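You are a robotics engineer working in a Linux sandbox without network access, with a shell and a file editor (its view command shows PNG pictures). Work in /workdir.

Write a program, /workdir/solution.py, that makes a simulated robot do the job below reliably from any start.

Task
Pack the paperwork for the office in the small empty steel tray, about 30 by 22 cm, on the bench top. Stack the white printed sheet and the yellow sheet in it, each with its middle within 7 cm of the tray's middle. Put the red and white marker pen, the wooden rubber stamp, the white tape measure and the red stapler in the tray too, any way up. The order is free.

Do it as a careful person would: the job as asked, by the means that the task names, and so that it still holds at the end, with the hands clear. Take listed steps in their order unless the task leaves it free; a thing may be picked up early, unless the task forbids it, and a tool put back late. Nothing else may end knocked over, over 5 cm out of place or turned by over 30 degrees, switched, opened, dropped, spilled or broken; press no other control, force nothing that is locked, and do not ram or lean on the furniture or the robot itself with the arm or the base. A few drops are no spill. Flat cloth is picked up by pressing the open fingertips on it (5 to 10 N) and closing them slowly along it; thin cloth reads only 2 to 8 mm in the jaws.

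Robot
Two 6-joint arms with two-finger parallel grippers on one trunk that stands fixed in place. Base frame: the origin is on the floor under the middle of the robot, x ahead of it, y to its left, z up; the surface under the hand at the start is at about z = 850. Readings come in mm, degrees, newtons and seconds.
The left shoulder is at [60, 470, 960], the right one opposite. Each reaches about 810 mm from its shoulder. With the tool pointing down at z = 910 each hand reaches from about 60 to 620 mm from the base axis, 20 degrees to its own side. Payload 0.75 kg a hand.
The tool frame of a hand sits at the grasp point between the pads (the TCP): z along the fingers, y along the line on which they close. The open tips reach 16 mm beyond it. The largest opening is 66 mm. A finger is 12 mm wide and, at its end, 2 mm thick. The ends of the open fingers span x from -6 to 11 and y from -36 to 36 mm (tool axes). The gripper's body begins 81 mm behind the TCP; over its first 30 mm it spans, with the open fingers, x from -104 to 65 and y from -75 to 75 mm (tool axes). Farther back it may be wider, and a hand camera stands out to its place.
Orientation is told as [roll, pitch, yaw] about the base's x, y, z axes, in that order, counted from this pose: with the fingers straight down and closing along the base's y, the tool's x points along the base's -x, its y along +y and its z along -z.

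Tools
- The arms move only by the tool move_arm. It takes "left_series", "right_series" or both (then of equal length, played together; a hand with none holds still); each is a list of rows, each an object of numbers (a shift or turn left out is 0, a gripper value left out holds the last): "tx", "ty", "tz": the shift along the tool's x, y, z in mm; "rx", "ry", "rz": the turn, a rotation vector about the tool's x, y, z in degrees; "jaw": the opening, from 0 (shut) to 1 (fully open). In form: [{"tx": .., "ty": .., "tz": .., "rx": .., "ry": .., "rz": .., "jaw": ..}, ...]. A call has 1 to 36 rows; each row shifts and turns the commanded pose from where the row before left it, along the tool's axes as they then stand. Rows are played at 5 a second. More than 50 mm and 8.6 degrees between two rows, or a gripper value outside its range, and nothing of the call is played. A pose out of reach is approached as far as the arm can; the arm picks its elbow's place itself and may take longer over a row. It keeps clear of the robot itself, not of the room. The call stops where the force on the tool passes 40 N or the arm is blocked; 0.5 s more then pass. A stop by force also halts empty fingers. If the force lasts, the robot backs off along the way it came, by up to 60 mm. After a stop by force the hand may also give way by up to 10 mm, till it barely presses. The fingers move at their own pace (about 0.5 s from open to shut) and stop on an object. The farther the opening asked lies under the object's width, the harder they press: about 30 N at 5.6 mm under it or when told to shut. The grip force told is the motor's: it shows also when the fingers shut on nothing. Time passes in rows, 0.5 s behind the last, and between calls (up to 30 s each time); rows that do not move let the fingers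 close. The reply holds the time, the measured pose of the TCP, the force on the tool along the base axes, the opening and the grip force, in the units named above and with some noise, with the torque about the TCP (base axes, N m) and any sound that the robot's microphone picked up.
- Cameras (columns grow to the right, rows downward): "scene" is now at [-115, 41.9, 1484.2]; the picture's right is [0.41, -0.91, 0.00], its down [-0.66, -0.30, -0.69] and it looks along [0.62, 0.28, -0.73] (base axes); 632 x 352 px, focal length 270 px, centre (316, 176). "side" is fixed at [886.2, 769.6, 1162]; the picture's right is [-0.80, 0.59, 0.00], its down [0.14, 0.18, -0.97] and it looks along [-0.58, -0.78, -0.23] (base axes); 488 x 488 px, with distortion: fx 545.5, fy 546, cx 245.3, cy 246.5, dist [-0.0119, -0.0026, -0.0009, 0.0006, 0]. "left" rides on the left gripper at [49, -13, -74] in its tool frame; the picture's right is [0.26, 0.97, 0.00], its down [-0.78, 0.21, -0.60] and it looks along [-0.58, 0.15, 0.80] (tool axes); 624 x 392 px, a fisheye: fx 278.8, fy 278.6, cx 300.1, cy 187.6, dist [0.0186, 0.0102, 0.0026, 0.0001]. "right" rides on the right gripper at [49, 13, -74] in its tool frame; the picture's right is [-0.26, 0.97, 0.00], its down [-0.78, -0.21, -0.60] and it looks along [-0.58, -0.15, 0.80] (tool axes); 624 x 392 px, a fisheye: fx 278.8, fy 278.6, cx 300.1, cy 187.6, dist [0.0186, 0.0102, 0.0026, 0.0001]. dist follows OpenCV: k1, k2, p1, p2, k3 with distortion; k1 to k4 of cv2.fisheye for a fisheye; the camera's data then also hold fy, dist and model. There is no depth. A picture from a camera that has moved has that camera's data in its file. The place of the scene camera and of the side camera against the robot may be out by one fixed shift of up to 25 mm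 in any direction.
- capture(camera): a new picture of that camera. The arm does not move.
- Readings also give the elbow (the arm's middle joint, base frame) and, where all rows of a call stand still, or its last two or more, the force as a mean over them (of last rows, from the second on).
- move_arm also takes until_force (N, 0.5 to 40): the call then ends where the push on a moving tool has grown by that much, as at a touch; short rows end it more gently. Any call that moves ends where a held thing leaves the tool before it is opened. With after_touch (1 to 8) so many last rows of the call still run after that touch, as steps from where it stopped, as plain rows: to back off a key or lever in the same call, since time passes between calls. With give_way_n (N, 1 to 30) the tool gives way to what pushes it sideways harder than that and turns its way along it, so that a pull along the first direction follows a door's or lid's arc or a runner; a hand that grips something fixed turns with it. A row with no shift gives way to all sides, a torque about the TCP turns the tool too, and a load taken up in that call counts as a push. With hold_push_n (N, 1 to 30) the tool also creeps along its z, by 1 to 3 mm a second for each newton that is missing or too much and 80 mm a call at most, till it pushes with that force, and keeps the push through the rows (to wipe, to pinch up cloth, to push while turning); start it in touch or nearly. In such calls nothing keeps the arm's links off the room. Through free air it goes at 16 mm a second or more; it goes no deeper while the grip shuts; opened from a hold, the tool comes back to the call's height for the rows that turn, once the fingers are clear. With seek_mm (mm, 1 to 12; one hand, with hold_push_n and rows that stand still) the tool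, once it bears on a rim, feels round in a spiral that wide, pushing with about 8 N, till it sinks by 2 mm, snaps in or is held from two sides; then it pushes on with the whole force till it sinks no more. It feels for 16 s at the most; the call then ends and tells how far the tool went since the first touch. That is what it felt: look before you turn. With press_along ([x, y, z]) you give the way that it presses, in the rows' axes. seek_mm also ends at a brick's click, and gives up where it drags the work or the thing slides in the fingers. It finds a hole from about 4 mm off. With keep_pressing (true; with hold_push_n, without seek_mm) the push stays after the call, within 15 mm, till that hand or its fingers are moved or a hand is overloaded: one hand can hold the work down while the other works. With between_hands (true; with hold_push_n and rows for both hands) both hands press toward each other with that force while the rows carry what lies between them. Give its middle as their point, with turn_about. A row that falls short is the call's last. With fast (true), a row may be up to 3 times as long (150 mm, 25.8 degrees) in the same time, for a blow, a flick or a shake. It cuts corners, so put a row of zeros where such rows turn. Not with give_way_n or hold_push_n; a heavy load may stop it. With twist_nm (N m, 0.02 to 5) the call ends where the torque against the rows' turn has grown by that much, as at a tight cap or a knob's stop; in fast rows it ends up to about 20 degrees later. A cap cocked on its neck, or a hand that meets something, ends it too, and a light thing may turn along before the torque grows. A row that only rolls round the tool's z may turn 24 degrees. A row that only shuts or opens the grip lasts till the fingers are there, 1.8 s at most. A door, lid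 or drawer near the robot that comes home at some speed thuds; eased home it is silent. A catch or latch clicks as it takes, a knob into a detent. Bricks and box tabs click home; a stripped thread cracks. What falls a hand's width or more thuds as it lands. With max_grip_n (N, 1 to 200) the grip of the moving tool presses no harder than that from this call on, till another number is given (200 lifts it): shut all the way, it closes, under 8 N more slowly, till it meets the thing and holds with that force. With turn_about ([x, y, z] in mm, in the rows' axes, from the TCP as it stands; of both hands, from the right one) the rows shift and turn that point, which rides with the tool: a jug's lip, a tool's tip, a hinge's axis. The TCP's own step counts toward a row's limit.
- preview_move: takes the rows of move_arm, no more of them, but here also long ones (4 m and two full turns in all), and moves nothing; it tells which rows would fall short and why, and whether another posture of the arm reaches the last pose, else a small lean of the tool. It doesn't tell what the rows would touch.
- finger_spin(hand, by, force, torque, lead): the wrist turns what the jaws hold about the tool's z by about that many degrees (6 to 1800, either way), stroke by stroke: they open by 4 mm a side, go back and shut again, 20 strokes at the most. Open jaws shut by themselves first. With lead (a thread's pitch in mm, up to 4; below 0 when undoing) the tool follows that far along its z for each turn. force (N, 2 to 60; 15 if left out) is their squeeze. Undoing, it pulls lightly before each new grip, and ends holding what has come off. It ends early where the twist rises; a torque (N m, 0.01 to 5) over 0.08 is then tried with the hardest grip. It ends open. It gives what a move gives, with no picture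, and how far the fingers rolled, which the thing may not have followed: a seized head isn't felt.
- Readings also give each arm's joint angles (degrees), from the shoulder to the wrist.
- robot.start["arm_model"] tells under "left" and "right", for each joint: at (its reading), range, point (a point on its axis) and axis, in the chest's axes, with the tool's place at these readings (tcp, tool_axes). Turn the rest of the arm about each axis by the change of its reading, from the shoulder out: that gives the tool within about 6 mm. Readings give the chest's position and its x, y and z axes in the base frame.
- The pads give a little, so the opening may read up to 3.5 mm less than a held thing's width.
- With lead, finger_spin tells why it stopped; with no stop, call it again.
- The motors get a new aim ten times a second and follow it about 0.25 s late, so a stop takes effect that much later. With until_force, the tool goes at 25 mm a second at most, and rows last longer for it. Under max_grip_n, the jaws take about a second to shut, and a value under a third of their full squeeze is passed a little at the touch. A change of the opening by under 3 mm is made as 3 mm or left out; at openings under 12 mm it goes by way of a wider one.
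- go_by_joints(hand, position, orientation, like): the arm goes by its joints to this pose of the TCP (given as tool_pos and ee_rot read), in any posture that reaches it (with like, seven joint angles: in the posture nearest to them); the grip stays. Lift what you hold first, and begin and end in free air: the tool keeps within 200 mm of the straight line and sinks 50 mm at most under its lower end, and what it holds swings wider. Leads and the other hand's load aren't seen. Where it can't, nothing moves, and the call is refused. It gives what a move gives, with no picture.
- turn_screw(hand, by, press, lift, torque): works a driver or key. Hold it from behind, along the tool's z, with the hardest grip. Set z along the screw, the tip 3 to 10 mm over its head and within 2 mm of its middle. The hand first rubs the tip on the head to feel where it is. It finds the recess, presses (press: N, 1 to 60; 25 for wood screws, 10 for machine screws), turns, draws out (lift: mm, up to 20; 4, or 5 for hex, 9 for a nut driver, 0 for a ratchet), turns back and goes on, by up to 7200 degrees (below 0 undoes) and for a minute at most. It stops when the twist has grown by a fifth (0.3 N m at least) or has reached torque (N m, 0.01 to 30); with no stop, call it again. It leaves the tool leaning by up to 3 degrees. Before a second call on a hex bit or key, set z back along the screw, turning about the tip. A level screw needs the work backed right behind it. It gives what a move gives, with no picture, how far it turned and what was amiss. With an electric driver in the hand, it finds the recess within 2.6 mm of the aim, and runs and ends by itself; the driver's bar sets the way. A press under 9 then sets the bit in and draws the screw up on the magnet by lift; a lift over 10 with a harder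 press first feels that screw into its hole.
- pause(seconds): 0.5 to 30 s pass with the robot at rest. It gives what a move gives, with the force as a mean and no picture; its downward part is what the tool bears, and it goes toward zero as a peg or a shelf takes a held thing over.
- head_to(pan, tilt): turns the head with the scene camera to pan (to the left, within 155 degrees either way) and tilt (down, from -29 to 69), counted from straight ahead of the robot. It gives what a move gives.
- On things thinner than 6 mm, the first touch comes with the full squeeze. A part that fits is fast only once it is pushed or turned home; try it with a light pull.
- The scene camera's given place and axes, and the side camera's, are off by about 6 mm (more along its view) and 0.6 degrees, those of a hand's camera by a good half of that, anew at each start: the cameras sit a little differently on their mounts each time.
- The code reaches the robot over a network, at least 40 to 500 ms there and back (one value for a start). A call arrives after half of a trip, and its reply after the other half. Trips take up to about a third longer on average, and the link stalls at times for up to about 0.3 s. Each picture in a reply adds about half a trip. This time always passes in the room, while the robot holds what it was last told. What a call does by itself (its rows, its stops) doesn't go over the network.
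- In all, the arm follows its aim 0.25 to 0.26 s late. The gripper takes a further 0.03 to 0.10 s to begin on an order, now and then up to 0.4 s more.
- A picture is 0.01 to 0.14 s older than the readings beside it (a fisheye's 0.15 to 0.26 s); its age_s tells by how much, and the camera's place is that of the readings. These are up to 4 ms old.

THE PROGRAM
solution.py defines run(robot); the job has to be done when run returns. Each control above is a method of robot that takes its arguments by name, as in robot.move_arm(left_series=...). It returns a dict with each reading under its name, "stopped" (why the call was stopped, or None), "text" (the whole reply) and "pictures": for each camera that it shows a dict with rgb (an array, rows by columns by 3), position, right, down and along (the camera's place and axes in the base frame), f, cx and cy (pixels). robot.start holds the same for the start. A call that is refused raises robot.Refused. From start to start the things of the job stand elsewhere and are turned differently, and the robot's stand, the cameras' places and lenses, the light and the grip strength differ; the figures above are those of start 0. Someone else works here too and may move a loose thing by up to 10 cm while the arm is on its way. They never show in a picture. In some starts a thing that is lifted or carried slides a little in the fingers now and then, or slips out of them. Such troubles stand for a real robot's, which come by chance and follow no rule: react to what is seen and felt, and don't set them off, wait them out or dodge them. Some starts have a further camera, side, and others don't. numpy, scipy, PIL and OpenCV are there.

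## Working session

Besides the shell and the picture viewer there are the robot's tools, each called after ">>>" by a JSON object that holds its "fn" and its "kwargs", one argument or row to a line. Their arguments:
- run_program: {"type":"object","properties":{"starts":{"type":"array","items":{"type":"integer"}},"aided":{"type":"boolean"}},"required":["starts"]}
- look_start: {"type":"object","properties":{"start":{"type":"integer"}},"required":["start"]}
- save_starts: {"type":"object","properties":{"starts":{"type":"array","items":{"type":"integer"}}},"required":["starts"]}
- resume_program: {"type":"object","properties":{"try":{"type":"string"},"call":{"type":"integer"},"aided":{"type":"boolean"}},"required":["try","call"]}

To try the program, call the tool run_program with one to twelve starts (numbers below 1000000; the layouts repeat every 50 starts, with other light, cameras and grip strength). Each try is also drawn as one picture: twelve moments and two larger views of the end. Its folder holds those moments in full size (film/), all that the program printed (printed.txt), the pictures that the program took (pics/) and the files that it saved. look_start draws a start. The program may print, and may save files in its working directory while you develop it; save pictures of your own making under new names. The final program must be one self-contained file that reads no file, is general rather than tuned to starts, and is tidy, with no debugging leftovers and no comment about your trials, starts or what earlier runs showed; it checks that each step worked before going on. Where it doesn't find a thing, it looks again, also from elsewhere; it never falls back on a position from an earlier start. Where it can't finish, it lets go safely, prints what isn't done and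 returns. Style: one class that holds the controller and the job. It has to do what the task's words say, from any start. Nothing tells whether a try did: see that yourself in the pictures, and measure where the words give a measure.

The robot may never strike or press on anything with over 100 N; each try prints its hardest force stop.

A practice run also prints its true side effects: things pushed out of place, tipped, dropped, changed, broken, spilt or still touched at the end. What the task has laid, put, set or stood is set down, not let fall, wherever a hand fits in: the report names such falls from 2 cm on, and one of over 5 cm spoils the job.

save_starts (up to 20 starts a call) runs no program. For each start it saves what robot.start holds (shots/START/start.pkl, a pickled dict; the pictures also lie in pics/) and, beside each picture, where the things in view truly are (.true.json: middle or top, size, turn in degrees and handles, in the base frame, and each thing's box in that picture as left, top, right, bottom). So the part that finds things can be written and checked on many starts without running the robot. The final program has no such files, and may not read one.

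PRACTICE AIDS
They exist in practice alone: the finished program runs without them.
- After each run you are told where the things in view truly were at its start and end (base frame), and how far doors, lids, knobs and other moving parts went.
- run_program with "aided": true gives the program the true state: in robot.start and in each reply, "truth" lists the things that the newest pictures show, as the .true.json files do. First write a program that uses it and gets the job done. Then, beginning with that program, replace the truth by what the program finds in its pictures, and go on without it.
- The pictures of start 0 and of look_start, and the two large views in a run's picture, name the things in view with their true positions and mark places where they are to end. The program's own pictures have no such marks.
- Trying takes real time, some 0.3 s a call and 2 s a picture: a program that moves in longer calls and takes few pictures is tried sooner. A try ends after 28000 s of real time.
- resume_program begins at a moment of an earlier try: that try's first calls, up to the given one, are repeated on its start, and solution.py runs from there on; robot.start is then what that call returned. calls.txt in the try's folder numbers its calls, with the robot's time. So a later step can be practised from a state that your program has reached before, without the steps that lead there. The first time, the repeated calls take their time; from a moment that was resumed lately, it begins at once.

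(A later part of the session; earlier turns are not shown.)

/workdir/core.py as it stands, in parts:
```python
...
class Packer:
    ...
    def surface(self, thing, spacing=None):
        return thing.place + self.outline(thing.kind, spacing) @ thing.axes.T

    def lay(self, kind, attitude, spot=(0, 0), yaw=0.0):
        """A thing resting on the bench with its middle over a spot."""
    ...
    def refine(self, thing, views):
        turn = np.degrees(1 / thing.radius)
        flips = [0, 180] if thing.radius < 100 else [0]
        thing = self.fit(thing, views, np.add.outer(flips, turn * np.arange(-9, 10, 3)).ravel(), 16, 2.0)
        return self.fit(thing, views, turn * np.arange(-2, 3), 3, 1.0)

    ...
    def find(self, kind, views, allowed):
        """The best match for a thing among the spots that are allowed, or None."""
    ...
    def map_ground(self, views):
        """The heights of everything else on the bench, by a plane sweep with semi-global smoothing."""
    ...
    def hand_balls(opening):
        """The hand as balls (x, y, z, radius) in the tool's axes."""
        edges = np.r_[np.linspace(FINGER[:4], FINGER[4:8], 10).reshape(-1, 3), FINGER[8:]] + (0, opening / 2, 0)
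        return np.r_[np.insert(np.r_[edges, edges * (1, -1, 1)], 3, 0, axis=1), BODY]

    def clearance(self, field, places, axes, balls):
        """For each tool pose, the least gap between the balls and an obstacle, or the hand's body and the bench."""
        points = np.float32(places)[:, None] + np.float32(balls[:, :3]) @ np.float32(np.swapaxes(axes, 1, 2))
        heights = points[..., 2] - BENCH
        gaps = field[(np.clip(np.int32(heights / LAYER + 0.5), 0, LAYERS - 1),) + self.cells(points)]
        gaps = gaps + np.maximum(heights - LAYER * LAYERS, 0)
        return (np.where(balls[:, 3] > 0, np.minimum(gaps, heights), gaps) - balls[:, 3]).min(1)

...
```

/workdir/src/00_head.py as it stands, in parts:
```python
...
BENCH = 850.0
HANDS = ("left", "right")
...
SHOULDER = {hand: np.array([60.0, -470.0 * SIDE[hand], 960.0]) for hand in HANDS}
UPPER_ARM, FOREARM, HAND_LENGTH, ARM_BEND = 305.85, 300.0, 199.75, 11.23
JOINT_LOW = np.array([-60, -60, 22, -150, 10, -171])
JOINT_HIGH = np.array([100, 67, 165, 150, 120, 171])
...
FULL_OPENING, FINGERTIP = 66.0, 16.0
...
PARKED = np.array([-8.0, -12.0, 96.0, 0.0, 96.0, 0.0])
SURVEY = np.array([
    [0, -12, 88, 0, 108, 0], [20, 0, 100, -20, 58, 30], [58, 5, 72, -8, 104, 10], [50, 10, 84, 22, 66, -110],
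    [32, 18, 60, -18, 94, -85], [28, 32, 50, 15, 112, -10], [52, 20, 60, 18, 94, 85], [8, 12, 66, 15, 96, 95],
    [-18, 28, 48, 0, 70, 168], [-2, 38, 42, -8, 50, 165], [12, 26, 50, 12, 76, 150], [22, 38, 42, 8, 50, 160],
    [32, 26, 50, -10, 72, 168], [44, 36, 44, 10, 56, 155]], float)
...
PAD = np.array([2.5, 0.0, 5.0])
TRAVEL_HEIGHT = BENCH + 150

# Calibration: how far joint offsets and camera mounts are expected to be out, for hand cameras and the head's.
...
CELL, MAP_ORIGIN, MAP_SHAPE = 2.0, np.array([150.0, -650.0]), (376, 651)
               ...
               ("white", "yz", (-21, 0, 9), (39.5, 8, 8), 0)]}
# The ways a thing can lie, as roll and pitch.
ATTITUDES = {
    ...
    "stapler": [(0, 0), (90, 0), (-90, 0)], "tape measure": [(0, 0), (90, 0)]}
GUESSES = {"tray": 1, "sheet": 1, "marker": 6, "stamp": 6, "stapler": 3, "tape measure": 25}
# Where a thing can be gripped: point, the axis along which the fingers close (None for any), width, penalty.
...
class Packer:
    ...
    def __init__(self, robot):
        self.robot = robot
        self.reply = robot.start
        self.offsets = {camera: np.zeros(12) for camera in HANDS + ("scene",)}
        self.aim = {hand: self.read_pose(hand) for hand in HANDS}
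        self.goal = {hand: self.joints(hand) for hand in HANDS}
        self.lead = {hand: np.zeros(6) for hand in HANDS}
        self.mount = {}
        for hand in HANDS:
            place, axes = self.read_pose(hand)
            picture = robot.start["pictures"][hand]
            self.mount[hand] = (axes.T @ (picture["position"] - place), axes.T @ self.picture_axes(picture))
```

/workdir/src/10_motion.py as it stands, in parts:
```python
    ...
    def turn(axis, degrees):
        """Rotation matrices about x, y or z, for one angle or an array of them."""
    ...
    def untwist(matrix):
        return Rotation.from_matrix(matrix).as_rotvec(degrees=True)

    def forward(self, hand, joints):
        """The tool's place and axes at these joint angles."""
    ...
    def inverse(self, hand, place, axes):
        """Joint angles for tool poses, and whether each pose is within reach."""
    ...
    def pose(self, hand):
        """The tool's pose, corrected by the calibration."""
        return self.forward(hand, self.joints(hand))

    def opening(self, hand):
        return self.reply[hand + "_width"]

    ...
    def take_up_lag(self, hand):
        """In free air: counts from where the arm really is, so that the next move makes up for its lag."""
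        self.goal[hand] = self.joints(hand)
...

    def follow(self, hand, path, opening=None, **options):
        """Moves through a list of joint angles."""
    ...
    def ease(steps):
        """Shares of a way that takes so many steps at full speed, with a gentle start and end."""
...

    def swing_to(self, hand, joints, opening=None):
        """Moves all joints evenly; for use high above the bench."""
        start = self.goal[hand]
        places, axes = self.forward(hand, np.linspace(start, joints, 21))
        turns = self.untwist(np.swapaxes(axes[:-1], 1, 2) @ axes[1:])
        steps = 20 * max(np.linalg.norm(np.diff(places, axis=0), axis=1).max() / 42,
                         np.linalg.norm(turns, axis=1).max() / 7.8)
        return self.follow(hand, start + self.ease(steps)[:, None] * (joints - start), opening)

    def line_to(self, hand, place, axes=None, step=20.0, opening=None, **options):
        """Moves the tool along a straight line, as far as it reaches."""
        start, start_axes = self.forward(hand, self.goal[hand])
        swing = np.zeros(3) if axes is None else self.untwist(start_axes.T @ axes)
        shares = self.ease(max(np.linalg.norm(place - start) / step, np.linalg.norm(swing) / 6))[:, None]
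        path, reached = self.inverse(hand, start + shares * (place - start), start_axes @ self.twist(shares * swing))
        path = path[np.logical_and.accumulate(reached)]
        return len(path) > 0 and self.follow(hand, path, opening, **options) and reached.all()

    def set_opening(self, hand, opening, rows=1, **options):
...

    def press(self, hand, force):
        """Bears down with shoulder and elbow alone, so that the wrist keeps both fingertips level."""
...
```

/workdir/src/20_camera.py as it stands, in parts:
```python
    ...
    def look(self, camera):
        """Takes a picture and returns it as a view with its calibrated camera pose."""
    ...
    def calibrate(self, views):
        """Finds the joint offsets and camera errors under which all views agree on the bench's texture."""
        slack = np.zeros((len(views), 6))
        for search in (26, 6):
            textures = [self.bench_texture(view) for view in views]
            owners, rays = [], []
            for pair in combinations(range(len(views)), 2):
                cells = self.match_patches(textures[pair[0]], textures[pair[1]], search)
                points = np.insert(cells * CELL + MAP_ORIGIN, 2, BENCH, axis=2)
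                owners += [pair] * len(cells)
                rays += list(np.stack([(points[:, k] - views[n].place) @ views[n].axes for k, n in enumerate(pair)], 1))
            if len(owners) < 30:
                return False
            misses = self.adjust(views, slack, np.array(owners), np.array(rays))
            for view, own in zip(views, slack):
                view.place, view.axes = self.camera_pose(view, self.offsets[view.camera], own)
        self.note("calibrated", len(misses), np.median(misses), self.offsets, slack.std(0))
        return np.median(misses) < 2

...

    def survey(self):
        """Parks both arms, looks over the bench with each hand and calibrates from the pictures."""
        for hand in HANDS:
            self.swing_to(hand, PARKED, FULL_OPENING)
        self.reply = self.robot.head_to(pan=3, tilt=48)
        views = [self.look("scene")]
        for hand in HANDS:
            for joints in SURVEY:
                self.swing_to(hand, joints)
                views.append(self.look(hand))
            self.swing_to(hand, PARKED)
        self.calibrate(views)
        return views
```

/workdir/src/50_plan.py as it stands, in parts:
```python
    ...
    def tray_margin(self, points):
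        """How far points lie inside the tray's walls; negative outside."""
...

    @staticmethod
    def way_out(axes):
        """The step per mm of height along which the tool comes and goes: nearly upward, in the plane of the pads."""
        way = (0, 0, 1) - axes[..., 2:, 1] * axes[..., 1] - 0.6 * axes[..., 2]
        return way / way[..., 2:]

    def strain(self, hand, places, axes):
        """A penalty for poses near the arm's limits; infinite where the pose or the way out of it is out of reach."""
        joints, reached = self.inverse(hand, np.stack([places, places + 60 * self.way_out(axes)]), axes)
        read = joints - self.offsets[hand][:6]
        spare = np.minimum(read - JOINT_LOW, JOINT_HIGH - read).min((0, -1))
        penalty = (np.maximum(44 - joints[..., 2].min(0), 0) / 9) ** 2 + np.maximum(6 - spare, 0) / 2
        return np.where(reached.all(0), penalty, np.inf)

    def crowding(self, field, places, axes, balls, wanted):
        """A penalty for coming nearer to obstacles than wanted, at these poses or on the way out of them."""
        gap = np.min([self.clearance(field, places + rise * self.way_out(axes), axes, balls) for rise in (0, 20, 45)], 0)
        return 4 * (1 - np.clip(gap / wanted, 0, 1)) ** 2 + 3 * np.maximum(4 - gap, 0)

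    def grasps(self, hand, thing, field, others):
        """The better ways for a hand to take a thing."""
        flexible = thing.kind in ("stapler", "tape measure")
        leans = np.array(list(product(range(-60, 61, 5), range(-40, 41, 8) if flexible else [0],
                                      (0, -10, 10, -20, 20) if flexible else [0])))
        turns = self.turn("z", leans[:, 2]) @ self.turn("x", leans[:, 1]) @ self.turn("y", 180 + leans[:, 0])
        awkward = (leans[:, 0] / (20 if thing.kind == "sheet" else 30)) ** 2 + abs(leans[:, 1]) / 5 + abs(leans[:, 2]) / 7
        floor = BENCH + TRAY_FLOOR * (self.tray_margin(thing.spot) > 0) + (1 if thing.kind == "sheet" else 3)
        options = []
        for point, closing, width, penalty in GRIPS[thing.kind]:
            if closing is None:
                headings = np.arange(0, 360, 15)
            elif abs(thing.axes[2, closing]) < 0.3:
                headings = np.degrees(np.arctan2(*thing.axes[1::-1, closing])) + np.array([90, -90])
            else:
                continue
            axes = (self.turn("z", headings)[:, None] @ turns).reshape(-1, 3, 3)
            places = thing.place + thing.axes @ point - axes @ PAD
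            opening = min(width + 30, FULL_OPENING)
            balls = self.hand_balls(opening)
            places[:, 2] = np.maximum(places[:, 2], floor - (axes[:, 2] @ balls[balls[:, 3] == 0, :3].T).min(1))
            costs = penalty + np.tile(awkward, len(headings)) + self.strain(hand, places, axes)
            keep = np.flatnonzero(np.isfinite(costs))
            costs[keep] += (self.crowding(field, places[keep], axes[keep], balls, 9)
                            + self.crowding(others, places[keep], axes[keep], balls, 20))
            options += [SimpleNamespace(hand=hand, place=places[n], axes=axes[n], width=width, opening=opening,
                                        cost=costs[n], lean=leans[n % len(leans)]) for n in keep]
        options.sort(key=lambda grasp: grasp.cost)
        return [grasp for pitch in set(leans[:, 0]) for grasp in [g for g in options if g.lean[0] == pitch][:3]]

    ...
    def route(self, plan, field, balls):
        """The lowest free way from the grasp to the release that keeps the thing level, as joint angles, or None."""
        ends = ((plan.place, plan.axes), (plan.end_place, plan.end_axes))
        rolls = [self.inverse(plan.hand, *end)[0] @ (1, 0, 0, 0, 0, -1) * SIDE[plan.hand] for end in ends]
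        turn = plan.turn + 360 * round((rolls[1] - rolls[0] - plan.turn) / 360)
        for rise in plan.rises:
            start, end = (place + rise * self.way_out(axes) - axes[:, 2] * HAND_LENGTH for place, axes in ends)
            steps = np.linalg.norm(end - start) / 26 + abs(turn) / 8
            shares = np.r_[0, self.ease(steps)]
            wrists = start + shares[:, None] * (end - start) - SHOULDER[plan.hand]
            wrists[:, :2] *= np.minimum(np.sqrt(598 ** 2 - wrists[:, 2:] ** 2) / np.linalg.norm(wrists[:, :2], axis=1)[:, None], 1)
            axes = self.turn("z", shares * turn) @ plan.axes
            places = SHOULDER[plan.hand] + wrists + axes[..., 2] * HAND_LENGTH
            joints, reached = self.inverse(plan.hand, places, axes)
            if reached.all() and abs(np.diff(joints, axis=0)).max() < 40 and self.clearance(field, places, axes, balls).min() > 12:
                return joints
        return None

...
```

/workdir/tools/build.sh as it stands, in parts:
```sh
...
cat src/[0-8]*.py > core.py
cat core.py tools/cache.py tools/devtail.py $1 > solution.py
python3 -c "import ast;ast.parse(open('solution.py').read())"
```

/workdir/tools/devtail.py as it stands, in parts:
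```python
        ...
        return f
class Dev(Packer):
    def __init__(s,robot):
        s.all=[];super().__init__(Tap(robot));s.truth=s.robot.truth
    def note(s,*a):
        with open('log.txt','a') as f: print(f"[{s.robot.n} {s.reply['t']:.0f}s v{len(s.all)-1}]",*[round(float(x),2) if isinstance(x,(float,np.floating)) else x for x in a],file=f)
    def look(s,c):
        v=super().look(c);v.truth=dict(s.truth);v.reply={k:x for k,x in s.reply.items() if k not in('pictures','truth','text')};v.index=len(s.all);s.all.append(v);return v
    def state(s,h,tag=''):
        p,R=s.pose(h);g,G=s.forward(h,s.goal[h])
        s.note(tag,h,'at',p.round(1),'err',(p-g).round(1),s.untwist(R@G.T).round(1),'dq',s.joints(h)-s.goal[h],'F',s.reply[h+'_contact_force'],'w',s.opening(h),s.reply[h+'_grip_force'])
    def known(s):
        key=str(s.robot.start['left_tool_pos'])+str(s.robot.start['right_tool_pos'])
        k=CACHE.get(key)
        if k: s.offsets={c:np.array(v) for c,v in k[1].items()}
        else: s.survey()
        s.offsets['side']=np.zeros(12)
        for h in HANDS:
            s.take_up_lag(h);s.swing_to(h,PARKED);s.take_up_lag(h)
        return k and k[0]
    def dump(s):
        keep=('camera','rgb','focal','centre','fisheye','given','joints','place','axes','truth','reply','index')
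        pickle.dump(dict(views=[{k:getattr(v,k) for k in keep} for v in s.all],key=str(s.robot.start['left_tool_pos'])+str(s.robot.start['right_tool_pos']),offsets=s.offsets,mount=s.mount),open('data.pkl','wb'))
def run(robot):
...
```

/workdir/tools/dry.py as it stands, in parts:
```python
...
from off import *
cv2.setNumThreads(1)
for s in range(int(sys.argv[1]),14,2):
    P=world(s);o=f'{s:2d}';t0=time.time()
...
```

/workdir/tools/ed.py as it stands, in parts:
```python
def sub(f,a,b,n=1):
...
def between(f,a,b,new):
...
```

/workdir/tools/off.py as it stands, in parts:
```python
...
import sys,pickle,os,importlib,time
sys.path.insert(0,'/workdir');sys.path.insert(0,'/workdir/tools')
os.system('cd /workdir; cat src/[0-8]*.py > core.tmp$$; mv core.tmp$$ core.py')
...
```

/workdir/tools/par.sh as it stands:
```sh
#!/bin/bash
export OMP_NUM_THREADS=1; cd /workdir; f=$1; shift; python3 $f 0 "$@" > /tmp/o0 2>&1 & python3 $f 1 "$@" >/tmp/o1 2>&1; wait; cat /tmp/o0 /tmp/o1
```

```bash
cd /workdir && python3 - <<'E'
import sys; sys.path.insert(0,'tools')
from ed import *
f='src/50_plan.py'
between(f,'    @staticmethod\n    def way_out','    def grasps','''    @staticmethod
    def drawn_in(hand, places, axes, limit=EASY_REACH):
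        """The tool's places, drawn toward the shoulder where the wrist would be farther out than the limit."""
        wrists = places - axes[..., 2] * HAND_LENGTH - SHOULDER[hand]
        share = np.sqrt(limit ** 2 - wrists[..., 2:] ** 2) / np.linalg.norm(wrists[..., :2], axis=-1, keepdims=True)
        return places - wrists * (1, 1, 0) * np.maximum(1 - share, 0)

    def raised(self, hand, places, axes, rise):
        """Where the tool is when it comes or goes: above these places, in the plane of its pads."""
        way = (0, 0, 1) - axes[..., 2:, 1] * axes[..., 1]
        stretch = np.linalg.norm(places - axes[..., 2] * HAND_LENGTH - SHOULDER[hand], axis=-1, keepdims=True)
        return self.drawn_in(hand, places + rise * way / way[..., 2:], axes, np.maximum(stretch, EASY_REACH))

    def strain(self, hand, places, axes):
        """A penalty for poses near the arm's limits; infinite where the pose or the way to it is out of reach."""
        joints, reached = self.inverse(hand, np.stack([places, self.raised(hand, places, axes, HOVER)]), axes)
        read = joints - self.offsets[hand][:6]
        spare = np.minimum(read - JOINT_LOW, JOINT_HIGH - read).min((0, -1))
        penalty = (np.maximum(46 - joints[0, ..., 2], 0) / 8) ** 2 + np.maximum(6 - spare, 0) / 2
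        return np.where(reached.all(0), penalty, np.inf)

    def crowding(self, hand, field, places, axes, balls, wanted):
        """A penalty for coming nearer to obstacles than wanted, at these poses or on the way to them."""
        gap = np.min([self.clearance(field, self.raised(hand, places, axes, rise), axes, balls) for rise in (0, 20, 45)], 0)
        return 4 * (1 - np.clip(gap / wanted, 0, 1)) ** 2 + 3 * np.maximum(4 - gap, 0)

''')
sub(f,'self.crowding(','self.crowding(hand, ',0)
sub(f,'+= self.crowding(hand, ','+= self.crowding(grasp.hand, ')
sub(f,'(place + rise * self.way_out(axes) - axes','(self.raised(plan.hand, place, axes, rise) - axes')
between(f,'            wrists = start + shares','            joints, reached = self.inverse(plan.hand, places','''            axes = self.turn("z", shares * turn) @ plan.axes
            places = start + shares[:, None] * (end - start) + axes[..., 2] * HAND_LENGTH
''')
f='src/00_head.py'
sub(f,'TRAVEL_HEIGHT = BENCH + 150\n','TRAVEL_HEIGHT, HOVER, EASY_REACH = BENCH + 150, 70.0, 594.0\n')
sub(f,'GUESSES = ','''GOOD_MATCH = {"tray": 0.38, "sheet": 0.7, "marker": 0.55, "stamp": 0.55, "stapler": 0.5, "tape measure": 0.45}
GUESSES = ''')
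sub(f,'''# The ways a thing''','''SHEETS = ("white sheet", "yellow sheet")
ITEMS = SHEETS + ("marker", "stapler", "tape measure", "stamp")
# The ways a thing''')
sub(f,'        self.mount = {}\n','        self.things, self.ground, self.front = {}, np.zeros(MAP_SHAPE), 0.0\n        self.mount = {}\n')
f='src/10_motion.py'
sub(f,'''    def line_to(''','''    def lifted(self, hand, joints):
        """These joint angles with the shoulder raised until the whole hand is at travelling height."""
        tries = joints - np.outer(np.arange(0, 40, 0.5), np.eye(6)[1])
        places, axes = self.forward(hand, tries)
        balls = self.hand_balls(FULL_OPENING)
        return tries[np.argmax((places[:, 2:] + axes[:, 2] @ balls[:, :3].T - balls[:, 3]).min(1) > TRAVEL_HEIGHT)]

    def travel(self, hand, joints, opening=None):
        """Goes up, over and down to these joint angles, with the other arm out of the way."""
        other = HANDS[hand == "left"]
        if abs(self.goal[other] - PARKED).max() > 10 and joints is not PARKED:
            self.travel(other, PARKED)
        stations = [self.lifted(hand, station) for station in np.linspace(self.goal[hand], joints, 9)]
        return self.swing_through(hand, stations + [joints], opening)

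    def line_to(''')
between(f,'    def swing_to','    def lifted','''    def swing_through(self, hand, stations, opening=None):
        """Moves evenly through a list of joint angles in free air."""
        corners = [self.goal[hand], *stations]
        path = np.concatenate([np.linspace(a, b, 6) for a, b in zip(corners, corners[1:])])
        places, axes = self.forward(hand, path)
        turns = np.linalg.norm(self.untwist(np.swapaxes(axes[:-1], 1, 2) @ axes[1:]), axis=1)
        steps = np.r_[0, np.cumsum(np.maximum(np.linalg.norm(np.diff(places, axis=0), axis=1) / 40, turns / 7.8))]
        moments = self.ease(steps[-1]) * steps[-1]
        return self.follow(hand, np.array([np.interp(moments, steps, angles) for angles in path.T]).T, opening)

''')
f='src/20_camera.py'
between(f,'    def survey',None,'''    def survey(self):
        """Looks over the whole bench with the head and with each hand."""
        for hand in HANDS:
            self.travel(hand, PARKED, FULL_OPENING)
        self.reply = self.robot.head_to(pan=3, tilt=48)
        views = [self.look("scene")]
        for hand, joints in product(HANDS, SURVEY):
            self.travel(hand, joints)
            views.append(self.look(hand))
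        return views

    def look_around(self, spot):
        """Three views of a spot from above, with the nearer hand."""
        hand = HANDS[int(spot[1] < 0)]
        target = np.r_[spot, BENCH] - SHOULDER[hand]
        reach, heading = np.hypot(*target[:2]), np.degrees(np.arctan2(target[1], target[0]))
        views = []
        for aside, back, roll in ((-50, 40, -125), (0, 110, 0), (50, 40, 125))[::1 if self.goal[hand][5] < 0 else -1]:
            wrist = self.turn("z", heading) @ (np.clip(reach - back, 200, 505), aside, 285)
            x, y, z = target - wrist
            axes = self.turn("z", np.degrees(np.arctan2(y, x))) @ self.turn("y", np.degrees(np.arctan2(np.hypot(x, y), z)))
            joints = self.inverse(hand, SHOULDER[hand] + wrist + axes[:, 2] * HAND_LENGTH, axes)[0]
            self.travel(hand, np.clip(np.r_[joints[:5], roll], JOINT_LOW, JOINT_HIGH), FULL_OPENING)
            views.append(self.look(hand))
        return views

''')
sub(f,'        self.note("calibrated", len(misses), np.median(misses), self.offsets, slack.std(0))\n','        self.note("calibrated", len(misses), np.median(misses), self.offsets, slack.std(0))\n')
sub('tools/devtail.py','s.swing_to(h,PARKED)','s.travel(h,PARKED)')
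E
cat > src/60_job.py <<'E'
    # ------------------------------------------------------------------ keeping track of things

    @staticmethod
    def kind(name):
        return "sheet" if name in SHEETS else name

    def spot_in(self, name, views, near=None, reach=170):
        """Looks for a thing in these views, near a spot or anywhere, and notes it if the match is good."""
        def allowed(spots):
            free = (spots[..., 0] > 200) & (spots[..., 0] < 860)
            if near is not None:
                free &= np.linalg.norm(spots - near, axis=-1) < reach
            for other in set(SHEETS) & set(self.things) - {name} if name in SHEETS else ():
                if not self.packed(other):
                    free &= np.linalg.norm(spots - self.things[other].spot, axis=-1) > 150
            return free

        self.things.pop(name, None)
        match = self.find(self.kind(name), views, allowed)
        self.note("spot", name, self.told(name, match))
        if match and match.score > GOOD_MATCH[match.kind]:
            self.things[name] = match
        return match

    def seek(self, name, near):
        """Finds a thing anew: first around a spot, then all over the bench."""
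        self.spot_in(name, self.look_around(near), near)
        if name not in self.things:
            self.seek_widely(name, self.survey())

    def seek_widely(self, name, views):
        match = self.spot_in(name, views)
        if match and name not in self.things:
            self.spot_in(name, self.look_around(match.spot), match.spot)

    def confirm(self, name, view):
        """Whether a view shows the thing where it is thought to be; if so, its place is corrected."""
        thing = self.things[name]
        match = self.refine(thing, [view])
        self.note("confirm", name, self.told(name, match), "shift", match.spot - thing.spot)
        if match.score < 0.9 * GOOD_MATCH[thing.kind] or np.linalg.norm(match.spot - thing.spot) > 12:
            return False
        self.things[name] = match
        return True

    def packed(self, name):
        return name in self.things and self.tray_margin(self.surface(self.things[name])).min() > -6

    # ------------------------------------------------------------------ handling

    def lower_to(self, hand, place, axes):
        """Comes down to a pose in two stages, making up for the arm's lag before each."""
        for rise in (22, 0):
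            self.take_up_lag(hand)
            if not self.line_to(hand, self.raised(hand, place, axes, rise), axes, step=14 if rise else 7):
                return False
        return True

    def pinch(self, hand):
        """Presses the open fingertips on a sheet and draws them together."""
        self.press(hand, SHEET_PRESS)
        self.state(hand, "pressed")
        self.set_opening(hand, 0, rows=10)
        for _ in range(3):
            self.state(hand, "pinch")
            self.press(hand, -SHEET_PRESS / 3)
        return 0.5 < self.opening(hand) < 6

    def grip(self, hand, width):
        self.set_opening(hand, width - 4, rows=5)
        self.set_opening(hand, 0)
        return 0.6 * width < self.opening(hand) < width + 15

    def transfer(self, name, plan):
        """Carries out a plan; returns None if the thing is seen at its new place, else where to look for it."""
        hand, thing = plan.hand, self.things[name]
        hover = SHEET_HOVER if name in SHEETS else HOVER
        self.travel(hand, self.inverse(hand, self.raised(hand, plan.place, plan.axes, hover), plan.axes)[0], FULL_OPENING)
        if not self.confirm(name, self.look(hand)):
            return thing.spot
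        seen = self.things[name]
        spin = self.turn("z", (seen.yaw - thing.yaw + 90) % 180 - 90)
        place = np.r_[seen.spot, 0] + spin @ (plan.place - np.r_[thing.spot, 0])
        axes = spin @ plan.axes
        self.set_opening(hand, plan.opening)
        held = self.lower_to(hand, place, axes)
        self.state(hand, "at grasp")
        held = held and (self.pinch(hand) if name in SHEETS else self.grip(hand, plan.width))
        self.state(hand, f"held {held}")
        self.peek(hand)
        if held:
            held = self.line_to(hand, *self.forward(hand, plan.route[0]), step=14)
            self.state(hand, f"lifted {held}")
            self.peek(hand)
            held = held and self.follow(hand, plan.route[1:])
            self.state(hand, f"carried {held}")
            self.peek(hand, True)
        if held:
            held = self.lower_to(hand, plan.end_place, plan.end_axes)
            self.state(hand, f"down {held}")
        if held and name in SHEETS:
            self.press(hand, SHEET_PRESS)
            self.state(hand, "pressed")
            self.set_opening(hand, plan.opening + 4, rows=10)
        else:
            self.set_opening(hand, min(max(plan.width, self.opening(hand)) + 18, FULL_OPENING), rows=3)
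        place, axes = self.pose(hand)
        self.line_to(hand, self.raised(hand, place, axes, hover), axes, step=14)
        self.set_opening(hand, FULL_OPENING)
        if not held:
            return place[:2]
        self.things[name] = self.lay(thing.kind, thing.attitude, plan.end_spot, thing.yaw + plan.turn)
        return None if self.confirm(name, self.look(hand)) else plan.end_spot

    def pack(self, name):
        for _ in range(4):
            if name not in self.things or self.packed(name):
                return
            plan = self.plan(name)
            if plan is None:
                return
            self.note("PLAN", name, plan.hand, plan.lean, plan.cost, plan.total, plan.in_tray, plan.end_spot, plan.turn)
            lost_at = self.transfer(name, plan)
            if lost_at is not None and name in SHEETS and self.packed(name):
                return
            if lost_at is not None:
                self.seek(name, lost_at)

    def do_job(self):
        views = self.survey()
        self.calibrate(views)
        for name in ("tray",) + ITEMS:
            self.seek_widely(name, views)
        if self.things[SHEETS[0]].spot[1] > self.things[SHEETS[1]].spot[1]:
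            self.things.update(zip(SHEETS, [self.things[name] for name in SHEETS[::-1]]))
        self.front = min(self.surface(self.things[name])[:, 0].min() for name in SHEETS)
        self.ground = self.map_ground(views)
        self.snapshot()
        self.work()

    def work(self):
        for name in ITEMS:
            self.pack(name)
        for hand in HANDS:
            self.travel(hand, PARKED)
E
python3 - <<'E'
import sys; sys.path.insert(0,'/workdir/tools')
from ed import *
sub('src/00_head.py','EASY_REACH = BENCH + 150, 70.0, 594.0\n','EASY_REACH = BENCH + 150, 70.0, 594.0\nSHEET_HOVER, SHEET_PRESS = 155.0, 12.0\n')
sub('src/50_plan.py','[155]','[SHEET_HOVER]')
f='tools/devtail.py'
sub(f,'    def known(s):','''    def told(s,name,m):
        if m is None: return None
        o=f'{m.spot.round(0)} yaw {m.yaw:.0f} att {m.attitude[0]} score {m.score:.2f}'
        t=s.truth.get(NAMES[name])
        if t: o+=f" | truth d {(m.spot-t['centre'][:2]).round(0)} z {t['centre'][2]} yaw {t.get('yaw')} tilt {t.get('tilt')}"+(f" open {t['lies_open']} top {t['top_z']}" if 'lies_open' in t else '')
        return o
    def peek(s,h,more=False):
        if PEEK:
            s.look(h)
            if more:
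                s.offsets['side']=np.zeros(12);s.look('side' if 'side' in s.robot.start['pictures'] else 'scene');del s.offsets['side']
    def snapshot(s):
        s.world=dict(things=dict(s.things),front=s.front,ground=s.ground,offsets=dict(s.offsets))
    def known(s):''')
sub(f,'class Dev(',"PEEK=True\nNAMES={'tray':'sample tray','white sheet':'cube test sheet','yellow sheet':'delivery note','stapler':'stapler','tape measure':'tape measure','stamp':'rubber stamp','marker':'marker pen'}\nclass Dev(")
sub(f,'mount=s.mount)',"mount=s.mount,world=getattr(s,'world',None))")
E
cat > tools/job.py <<'E'
def experiment(d):
    d.do_job()
E
tools/build.sh tools/job.py; sed -i 's/range(int(sys.argv\[1\]),14,2)/range(int(sys.argv[1]),int(sys.argv[2]),2)/' tools/dry.py; tools/par.sh tools/dry.py 6
```

```text
 0 |shee L-10 c1/1 |shee L c0/0 |mark R35 c1/4 |stap L-35 c1/3 |tape L15 c0/1 |stam L-5 c0/2 12s
 2 |shee L15 c1/1 |shee L c0/0 |mark R35 c1/4 |stap R45 c2/5 |tape L20 c3/4 |stam L40 c2/3 11s
 4 |shee R25 c2/2 |shee L c0/0 |mark R10 c0/2 |stap R0,16 c3/5 |tape L15 c0/2 |stam R-20 c0/3 10s
 1 |shee L10 c0/1 |shee L c0/0 |mark R30 c1/3 |stap R50,0,-10 c5/8 |tape L10 c0/1 |stam R-45 c2/4 11s
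 3 |shee L25 c2/3 |shee L c0/0 |mark R25 c1/3 |stap R40 c2/4 |tape L c0/1 |stam R-35 c1/5 11s
 5 |shee L-40 c5/6 |shee L c0/0 |mark R-25 c1/3 |stap R40 c2/4 |tape L-60,-8,-20 c12/14 |stam R45 c2/4 9s
```

>>> {"fn": "run_program", "kwargs": {
  "starts": [1,4,5],
  "aided": true
}}

```text
start 1: the program ran to its end; ended at 353 s after 198 calls; force stops 3, the hardest at 40 N; side effects: sample tray was pushed out of place; sample tray is still touched; picture: runs/008_start1/film.png
truly, at the start (base frame, mm): cube test sheet middle [360.0, -40.0, 850.0], its own corners [[443.0, 58.0, 850.0], [295.0, 71.0, 850.0], [277.0, -138.0, 850.0], [425.0, -151.0, 850.0]], 100% lying open; sample tray middle [390.0, 200.0, 872.0], turned 0.0 degrees; delivery note middle [360.0, 440.0, 850.0], its own corners [[421.0, 553.0, 850.0], [274.0, 535.0, 850.0], [299.0, 327.0, 850.0], [446.0, 345.0, 850.0]], 100% lying open; marker pen middle [416.0, -230.0, 859.0], turned -136.0 degrees; rubber stamp middle [287.0, -229.0, 889.0], turned 79.0 degrees; stapler middle [607.0, -15.0, 866.0], turned -90.0 degrees; tape measure middle [552.0, 370.0, 883.0], turned 42.0 degrees; stapler arm middle [607.0, -17.0, 891.0], turned to -0.0 degrees (shut 0.0, open 9.0)
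truly, at the end (base frame, mm): cube test sheet middle [131.0, 276.0, 850.0], its own corners [[23.0, 340.0, 840.0], [37.0, 193.0, 841.0], [240.0, 212.0, 855.0], [227.0, 359.0, 854.0]], 100% lying open; sample tray middle [135.0, 266.0, 866.0], turned 10.0 degrees; delivery note middle [141.0, 274.0, 855.0], its own corners [[253.0, 232.0, 856.0], [206.0, 372.0, 854.0], [30.0, 317.0, 845.0], [76.0, 176.0, 850.0]], 91% lying open; marker pen middle [15.0, 231.0, 847.0], turned -83.0 degrees; rubber stamp middle [394.0, 146.0, 889.0], turned 116.0 degrees; stapler middle [323.0, 227.0, 866.0], turned -81.0 degrees; tape measure middle [481.0, 266.0, 883.0], turned -4.0 degrees; probe thermometer middle [290.0, -620.0, 860.0], turned -90.0 degrees; cover meter middle [400.0, -681.0, 893.0], turned -90.0 degrees; mould of fresh concrete middle [590.0, -500.0, 906.0], turned -90.0 degrees; mould of fresh concrete middle [590.0, -670.0, 906.0], turned -90.0 degrees; stapler arm middle [323.0, 225.0, 891.0], turned to -0.0 degrees (shut 0.0, open 9.0); rebound hammer middle [650.0, 470.0, 877.0], turned -90.0 degrees; concrete cube middle [350.0, -850.0, 900.0], turned -90.0 degrees; rebound hammer plunger middle [650.0, 317.0, 875.0], slid to -0.0 (shut 0.0, open 60.0); duster middle [365.0, 865.0, 863.0], its own corners [[427.0, 937.0, 852.0], [438.0, 862.0, 856.0], [282.0, 823.0, 851.0], [316.0, 918.0, 851.0]], 36% lying open
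truly, parts that move: stapler arm turns from 0 (shut) to 9 (open) degrees: -0 at the start, -0 to -0 on the way, -0 at the end; rebound hammer plunger slides from 0 (shut) to 60 (open) mm: -0 at the start, -0 to -0 on the way, -0 at the end; bench scale tare button slides from 0 (shut) to 2 (open) mm: -0 at the start, -0 to -0 on the way, -0 at the end; ultrasonic pulse tester sliding probe slides from 0 (shut) to 46 (open) mm: 0 at the start, 0 to 0 on the way, 0 at the end; ultrasonic pulse tester power switch turns from 0 (shut) to 60 (open) degrees: 0 at the start, 0 to 0 on the way, 0 at the end; ultrasonic pulse tester pulse button slides from 0 (shut) to 4 (open) mm: -0 at the start, -0 to -0 on the way, -0 at the end; cube height gauge jaw slides from 0 (shut) to 80 (open) mm: 0.3 at the start, 0.3 to 0.3 on the way, 0.3 at the end; tag printer print button slides from 0 (shut) to 4 (open) mm: -0 at the start, -0 to -0 on the way, -0 at the end

start 4: the program ran to its end; ended at 357 s after 189 calls; force stops 0; side effects: sample tray was pushed out of place; picture: runs/008_start4/film.png
truly, at the start (base frame, mm): cube test sheet middle [360.0, -140.0, 850.0], its own corners [[443.0, -42.0, 850.0], [295.0, -29.0, 850.0], [277.0, -238.0, 850.0], [425.0, -251.0, 850.0]], 100% lying open; sample tray middle [390.0, 100.0, 872.0], turned 0.0 degrees; delivery note middle [360.0, 340.0, 850.0], its own corners [[421.0, 453.0, 850.0], [274.0, 435.0, 850.0], [299.0, 227.0, 850.0], [446.0, 245.0, 850.0]], 100% lying open; marker pen middle [434.0, -409.0, 859.0], turned 70.0 degrees; rubber stamp middle [301.0, -287.0, 889.0], turned 130.0 degrees; stapler middle [591.0, -146.0, 866.0], turned 116.0 degrees; tape measure middle [581.0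, 188.0, 883.0], turned -95.0 degrees; stapler arm middle [590.0, -145.0, 891.0], turned to -0.0 degrees (shut 0.0, open 9.0); rebound hammer plunger middle [650.0, 218.0, 875.0], slid to -0.0 (shut 0.0, open 60.0); mould oil pot middle [680.0, 80.0, 872.0], turned -90.0 degrees
truly, at the end (base frame, mm): cube test sheet middle [331.0, 234.0, 861.0], its own corners [[371.0, 115.0, 863.0], [458.0, 234.0, 857.0], [287.0, 353.0, 868.0], [207.0, 228.0, 873.0]], 100% lying open; sample tray middle [352.0, 240.0, 872.0], turned -24.0 degrees; delivery note middle [353.0, 242.0, 871.0], its own corners [[420.0, 140.0, 866.0], [469.0, 280.0, 861.0], [292.0, 342.0, 909.0], [244.0, 202.0, 906.0]], 92% lying open; marker pen middle [291.0, 82.0, 859.0], turned 100.0 degrees; rubber stamp middle [352.0, 85.0, 889.0], turned 177.0 degrees; stapler middle [399.0, 30.0, 866.0], turned 177.0 degrees; tape measure middle [505.0, 139.0, 883.0], turned -93.0 degrees; probe thermometer middle [290.0, -720.0, 860.0], turned -90.0 degrees; mould of fresh concrete middle [590.0, -600.0, 906.0], turned -90.0 degrees; duster middle [365.0, 765.0, 863.0], its own corners [[426.0, 837.0, 852.0], [437.0, 762.0, 856.0], [282.0, 723.0, 851.0], [316.0, 818.0, 851.0]], 36% lying open; cover meter middle [400.0, -781.0, 893.0], turned -90.0 degrees; bench scale tare button middle [694.0, -460.0, 914.0], slid to -0.0 (shut 0.0, open 2.0); rebound hammer middle [650.0, 370.0, 877.0], turned -90.0 degrees; mould of fresh concrete middle [590.0, -770.0, 906.0], turned -90.0 degrees
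truly, parts that move: stapler arm turns from 0 (shut) to 9 (open) degrees: -0 at the start, -0 to -0 on the way, -0 at the end; rebound hammer plunger slides from 0 (shut) to 60 (open) mm: -0 at the start, -0 to -0 on the way, -0 at the end; bench scale tare button slides from 0 (shut) to 2 (open) mm: -0 at the start, -0 to -0 on the way, -0 at the end; ultrasonic pulse tester sliding probe slides from 0 (shut) to 46 (open) mm: 0 at the start, 0 to 0 on the way, 0 at the end; ultrasonic pulse tester power switch turns from 0 (shut) to 60 (open) degrees: 0 at the start, 0 to 0 on the way, 0 at the end; ultrasonic pulse tester pulse button slides from 0 (shut) to 4 (open) mm: -0 at the start, -0 to -0 on the way, -0 at the end; cube height gauge jaw slides from 0 (shut) to 80 (open) mm: 0.3 at the start, 0.3 to 0.3 on the way, 0.3 at the end; tag printer lid turns from 0 (shut) to 85 (open) degrees: -0 at the start, -0 to -0 on the way, -0 at the end

start 5: the program ran to its end; ended at 567 s after 257 calls; force stops 4, the hardest at 40 N; side effects: sample tray was pushed out of place; picture: runs/008_start5/film.png
truly, at the start (base frame, mm): cube test sheet middle [410.0, -90.0, 850.0], its own corners [[493.0, 8.0, 850.0], [345.0, 21.0, 850.0], [327.0, -188.0, 850.0], [475.0, -201.0, 850.0]], 100% lying open; sample tray middle [440.0, 150.0, 872.0], turned 0.0 degrees; delivery note middle [410.0, 390.0, 850.0], its own corners [[471.0, 503.0, 850.0], [324.0, 485.0, 850.0], [349.0, 277.0, 850.0], [496.0, 295.0, 850.0]], 100% lying open; marker pen middle [581.0, -308.0, 859.0], turned 13.0 degrees; rubber stamp middle [338.0, -262.0, 889.0], turned -70.0 degrees; stapler middle [678.0, -137.0, 866.0], turned -172.0 degrees; tape measure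 middle [749.0, 217.0, 883.0], turned 28.0 degrees; stapler arm middle [677.0, -137.0, 891.0], turned to -0.0 degrees (shut 0.0, open 9.0)
truly, at the end (base frame, mm): cube test sheet middle [432.0, 312.0, 861.0], its own corners [[518.0, 222.0, 872.0], [542.0, 368.0, 870.0], [347.0, 404.0, 865.0], [317.0, 259.0, 861.0]], 99% lying open; sample tray middle [417.0, 307.0, 872.0], turned -11.0 degrees; delivery note middle [417.0, 311.0, 871.0], its own corners [[503.0, 230.0, 908.0], [514.0, 378.0, 907.0], [323.0, 391.0, 866.0], [315.0, 243.0, 862.0]], 93% lying open; marker pen middle [341.0, 137.0, 859.0], turned 74.0 degrees; rubber stamp middle [483.0, 80.0, 889.0], turned 178.0 degrees; stapler middle [423.0, 125.0, 866.0], turned -138.0 degrees; tape measure middle [732.0, 238.0, 883.0], turned -2.0 degrees; probe thermometer middle [340.0, -670.0, 860.0], turned -90.0 degrees; cover meter middle [450.0, -731.0, 893.0], turned -90.0 degrees; mould of fresh concrete middle [640.0, -550.0, 906.0], turned -90.0 degrees; duster middle [415.0, 815.0, 863.0], its own corners [[476.0, 887.0, 852.0], [487.0, 812.0, 856.0], [332.0, 773.0, 851.0], [366.0, 868.0, 851.0]], 36% lying open; mould of fresh concrete middle [640.0, -720.0, 906.0], turned -90.0 degrees; rebound hammer middle [696.0, 420.0, 877.0], turned -93.0 degrees; concrete cube middle [400.0, -900.0, 900.0], turned -90.0 degrees; stapler arm middle [422.0, 124.0, 891.0], turned to -0.0 degrees (shut 0.0, open 9.0); bench scale tare button middle [744.0, -410.0, 914.0], slid to -0.0 (shut 0.0, open 2.0)
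truly, parts that move: stapler arm turns from 0 (shut) to 9 (open) degrees: -0 at the start, -0 to -0 on the way, -0 at the end; bench scale tare button slides from 0 (shut) to 2 (open) mm: -0 at the start, -0 to -0 on the way, -0 at the end; rebound hammer plunger slides from 0 (shut) to 60 (open) mm: -0 at the start, -0 to -0 on the way, -0 at the end; ultrasonic pulse tester sliding probe slides from 0 (shut) to 46 (open) mm: 0 at the start, 0 to 0 on the way, 0 at the end; ultrasonic pulse tester power switch turns from 0 (shut) to 60 (open) degrees: 0 at the start, 0 to 0 on the way, 0 at the end; ultrasonic pulse tester pulse button slides from 0 (shut) to 4 (open) mm: -0 at the start, -0 to -0 on the way, -0 at the end; cube height gauge jaw slides from 0 (shut) to 80 (open) mm: 0.3 at the start, 0.3 to 0.3 on the way, 0.3 at the end; tag printer print button slides from 0 (shut) to 4 (open) mm: -0 at the start, -0 to -0 on the way, -0 at the end
```

```bash
cd /workdir && cat > tools/lg.sh <<'E'
#!/bin/bash
# compact log
sed -E 's/ dq \[[^]]*\]//; s/\[ +/[/g; s/ +/ /g; s/\. /  /g; s/\.\]/]/g; s/ +/ /g' /workdir/runs/$1/log.txt | grep -v calibrated | cut -c1-${2:-210}
E
chmod +x tools/lg.sh; tools/lg.sh 008_start4 | sed -n 8,48p
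```

```text
[61 95s v28] PLAN white sheet right [25 0 0] 1.56 2.39 True [382.04 91.96] -85.35
[63 130s v29] confirm white sheet [358 -142] yaw 86 att 0 score 0.78 | truth d [-2 -2] z 850.0 yaw None tilt None open 1.0 top 851.0 shift [0 0]
[66 136s v29] at grasp right at [364.1 -142.9 867.8] err [1.7 -0.6 1 ] [0.1 -0.2 -0.1] F [6.4, 1.8, 8.4] w 36.1 0.1
[67 137s v29] pressed right at [362.6 -143.4 867.7] err [4.4 2.5 12.2] [1.2 -1 -0.4] F [11.2, 6.7, 17.3] w 36.1 0.1
[68 140s v29] pinch right at [358.9 -142.1 868.1] err [0.8 3.7 12.6] [1.2 -0.5 -0.2] F [13.9, 10.0, 18.5] w 1.6 18.4
[69 142s v29] pinch right at [358.7 -141.8 868.1] err [-0.8 2.9 9 ] [0.8 0.1 -0.4] F [4.4, 3.7, 8.3] w 1.6 19.3
[70 143s v29] pinch right at [362 -142.1 869.3] err [1.1 1.4 6.5] [0.2 -0.3 -0.1] F [-6.6, -5.7, -2.8] w 1.6 18.4
[71 144s v29] held True right at [364.2 -139.7 871.4] err [2 2.7 4.8] [0.2 -0.4 -0.1] F [-4.0, -3.5, -4.1] w 1.6 18.6
[73 148s v30] lifted True right at [363.2 -140.5 1021.2] err [0.9 1.8 -0.6] [-0.6 0.2 -0.5] F [-3.0, -2.4, -8.1] w 1.6 17.9
[75 153s v31] carried True right at [367.1 64.6 1027.5] err [3 3.4 2.8] [0.4 -0.4 -0.4] F [-16.3, -24.8, -9.6] w 1.6 18.6
[79 158s v33] down True right at [380.9 88.1 871.9] err [-1.2 0.5 2.1] [0.1 -0.1 0 ] F [-10.3, -11.9, 4.2] w 1.6 18.5
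[80 160s v33] pressed right at [381.1 88.6 872.6] err [3.2 7.2 28.5] [2.9 -1.4 -0.4] F [-9.8, -14.7, 13.3] w 1.6 18.4
[84 167s v34] confirm white sheet [363 75] yaw 5 att 0 score 0.33 | truth d [-21 -9] z 859.0 yaw None tilt None open 0.98 top 870.0 shift [-19 -17]
[84 167s v34] PLAN yellow sheet left [0 0 0] 0.0 0.43 True [390 100] -89.35
[87 175s v35] confirm yellow sheet [354 340] yaw 98 att 0 score 0.86 | truth d [-6 0] z 850.0 yaw None tilt None open 1.0 top 851.0 shift [0 0]
[90 182s v35] at grasp left at [356.2 339.9 867.8] err [-0.3 -0.4 0.8] [0.1 -0.2 -0.5] F [2.6, -1.8, 13.1] w 36.1 0.2
[91 183s v35] pressed left at [356.1 340 868 ] err [5.3 -2.8 8.5] [-0.8 -1.6 -0.6] F [5.8, -3.0, 18.4] w 36.1 0.1
[92 191s v35] pinch left at [354.7 341.5 867.7] err [3.9 -1.3 8.3] [-0.4 -1.5 -0.4] F [5.3, -1.2, 23.1] w 1.6 18.0
[93 192s v35] pinch left at [354.6 341.2 867.7] err [1.9 -0.8 5.8] [-0.3 -1 -0.4] F [0.9, -0.3, 10.3] w 1.6 18.4
[94 194s v35] pinch left at [355 341.4 868.1] err [0.5 0.2 3.8] [-0.2 -0.5 -0.4] F [-5.7, 3.1, -3.4] w 1.6 17.9
[95 195s v35] held True left at [358.2 338.7 870.6] err [1.9 -1.6 3.7] [-0.3 -0.5 -0.4] F [-1.7, 1.1, -6.0] w 1.6 18.0
[97 199s v36] lifted True left at [356.2 339.9 1022.6] err [-0.2 -0.4 0.6] [-0.1 -0.1 -0.6] F [0.3, -0.4, -8.8] w 1.6 17.7
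[99 204s v37] carried True left at [387.8 98.1 1023.8] err [-2.5 0.6 -1.2] [0.6 -0.1 -0.4] F [-16.2, 21.0, -11.1] w 1.6 17.7
[103 210s v39] down True left at [392 97 871.6] err [1.6 -0.5 1.6] [-0.2 -0.4 -0 ] F [6.5, -10.1, 12.5] w 1.6 17.9
[104 211s v39] pressed left at [391.8 97.5 870.7] err [5.9 -5.1 16 ] [-1.8 -1.6 0.2] F [11.0, -13.9, 22.5] w 1.6 17.8
[108 219s v40] confirm yellow sheet [404 81] yaw 13 att 0 score 0.36 | truth d [15 -23] z 871.0 yaw None tilt None open 0.93 top 908.0 shift [14 -19]
[108 219s v40] PLAN marker right [10 0 0] 0.11 2.49 True [292.08 85.46] 20.36
[111 228s v41] confirm marker [433 -408] yaw 70 att 0 score 0.76 | truth d [-1 1] z 859.0 yaw 70.0 tilt 0 shift [-1 1]
[114 234s v41] at grasp right at [433.1 -410.6 869.7] err [1.2 0.5 0.4] [0.1 0.1 0.3] F [1.4, -0.3, 6.7] w 46.9 0.0
[116 237s v41] held True right at [431.9 -410.9 867.9] err [0 0.3 -1.3] [0.1 0.2 -0.2] F [4.1, -1.6, 5.6] w 15.6 32.7
[118 239s v42] lifted True right at [434.9 -412.2 900.2] err [2 -0 0.9] [-0.1 0.2 -0.5] F [1.2, -1.1, -10.0] w 15.6 32.8
[120 245s v43] carried True right at [298.6 80.7 894.9] err [6.5 -1.4 -7.3] [-1.5 -0.8 -0.4] F [-12.7, -28.5, -3.8] w 15.4 33.1
[124 248s v45] down True right at [291.8 82.3 876.9] err [-0.3 0.2 4.6] [0.3 0.1 0.1] F [15.1, 29.5, 0.2] w 15.4 33.6
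[128 254s v46] confirm marker [292 84] yaw 90 att 0 score 0.75 | truth d [-5 -2] z 859.0 yaw 90.0 tilt 0 shift [0 -1]
[128 254s v46] PLAN stapler right [0 16 0] 3.2 5.36 True [404.38 30.08] 63.32
[130 260s v47] confirm stapler [593 -152] yaw 299 att 0 score 0.82 | truth d [2 -6] z 866.0 yaw 116.0 tilt 0 shift [4 -7]
[133 265s v47] at grasp right at [589.8 -150.3 894.2] err [-0.8 0.1 -1 ] [-0.1 0.2 0.1] F [-22.9, -11.7, -0.8] w 65.5 0.0
[135 269s v47] held True right at [591.3 -149.4 895.6] err [0.7 1 0.5] [0.1 -0.1 0.1] F [-11.5, -5.4, 2.0] w 32.7 32.0
[137 271s v48] lifted True right at [573.8 -152.5 922.7] err [-1.3 -3.2 -17.5] [-1.3 1.8 -0.3] F [8.6, 2.9, -8.4] w 32.7 32.3
[139 275s v49] carried True right at [403.2 14.7 942 ] err [1.2 -1.1 -1.2] [-0.7 -0.2 0 ] F [-2.0, -2.6, 1.0] w 32.7 32.4
[143 279s v51] down True right at [401.7 29.1 898.6] err [-0.2 0.4 0.5] [0.1 -0.3 -0.1] F [-1.0, -3.2, 2.5] w 32.7 32.7
```

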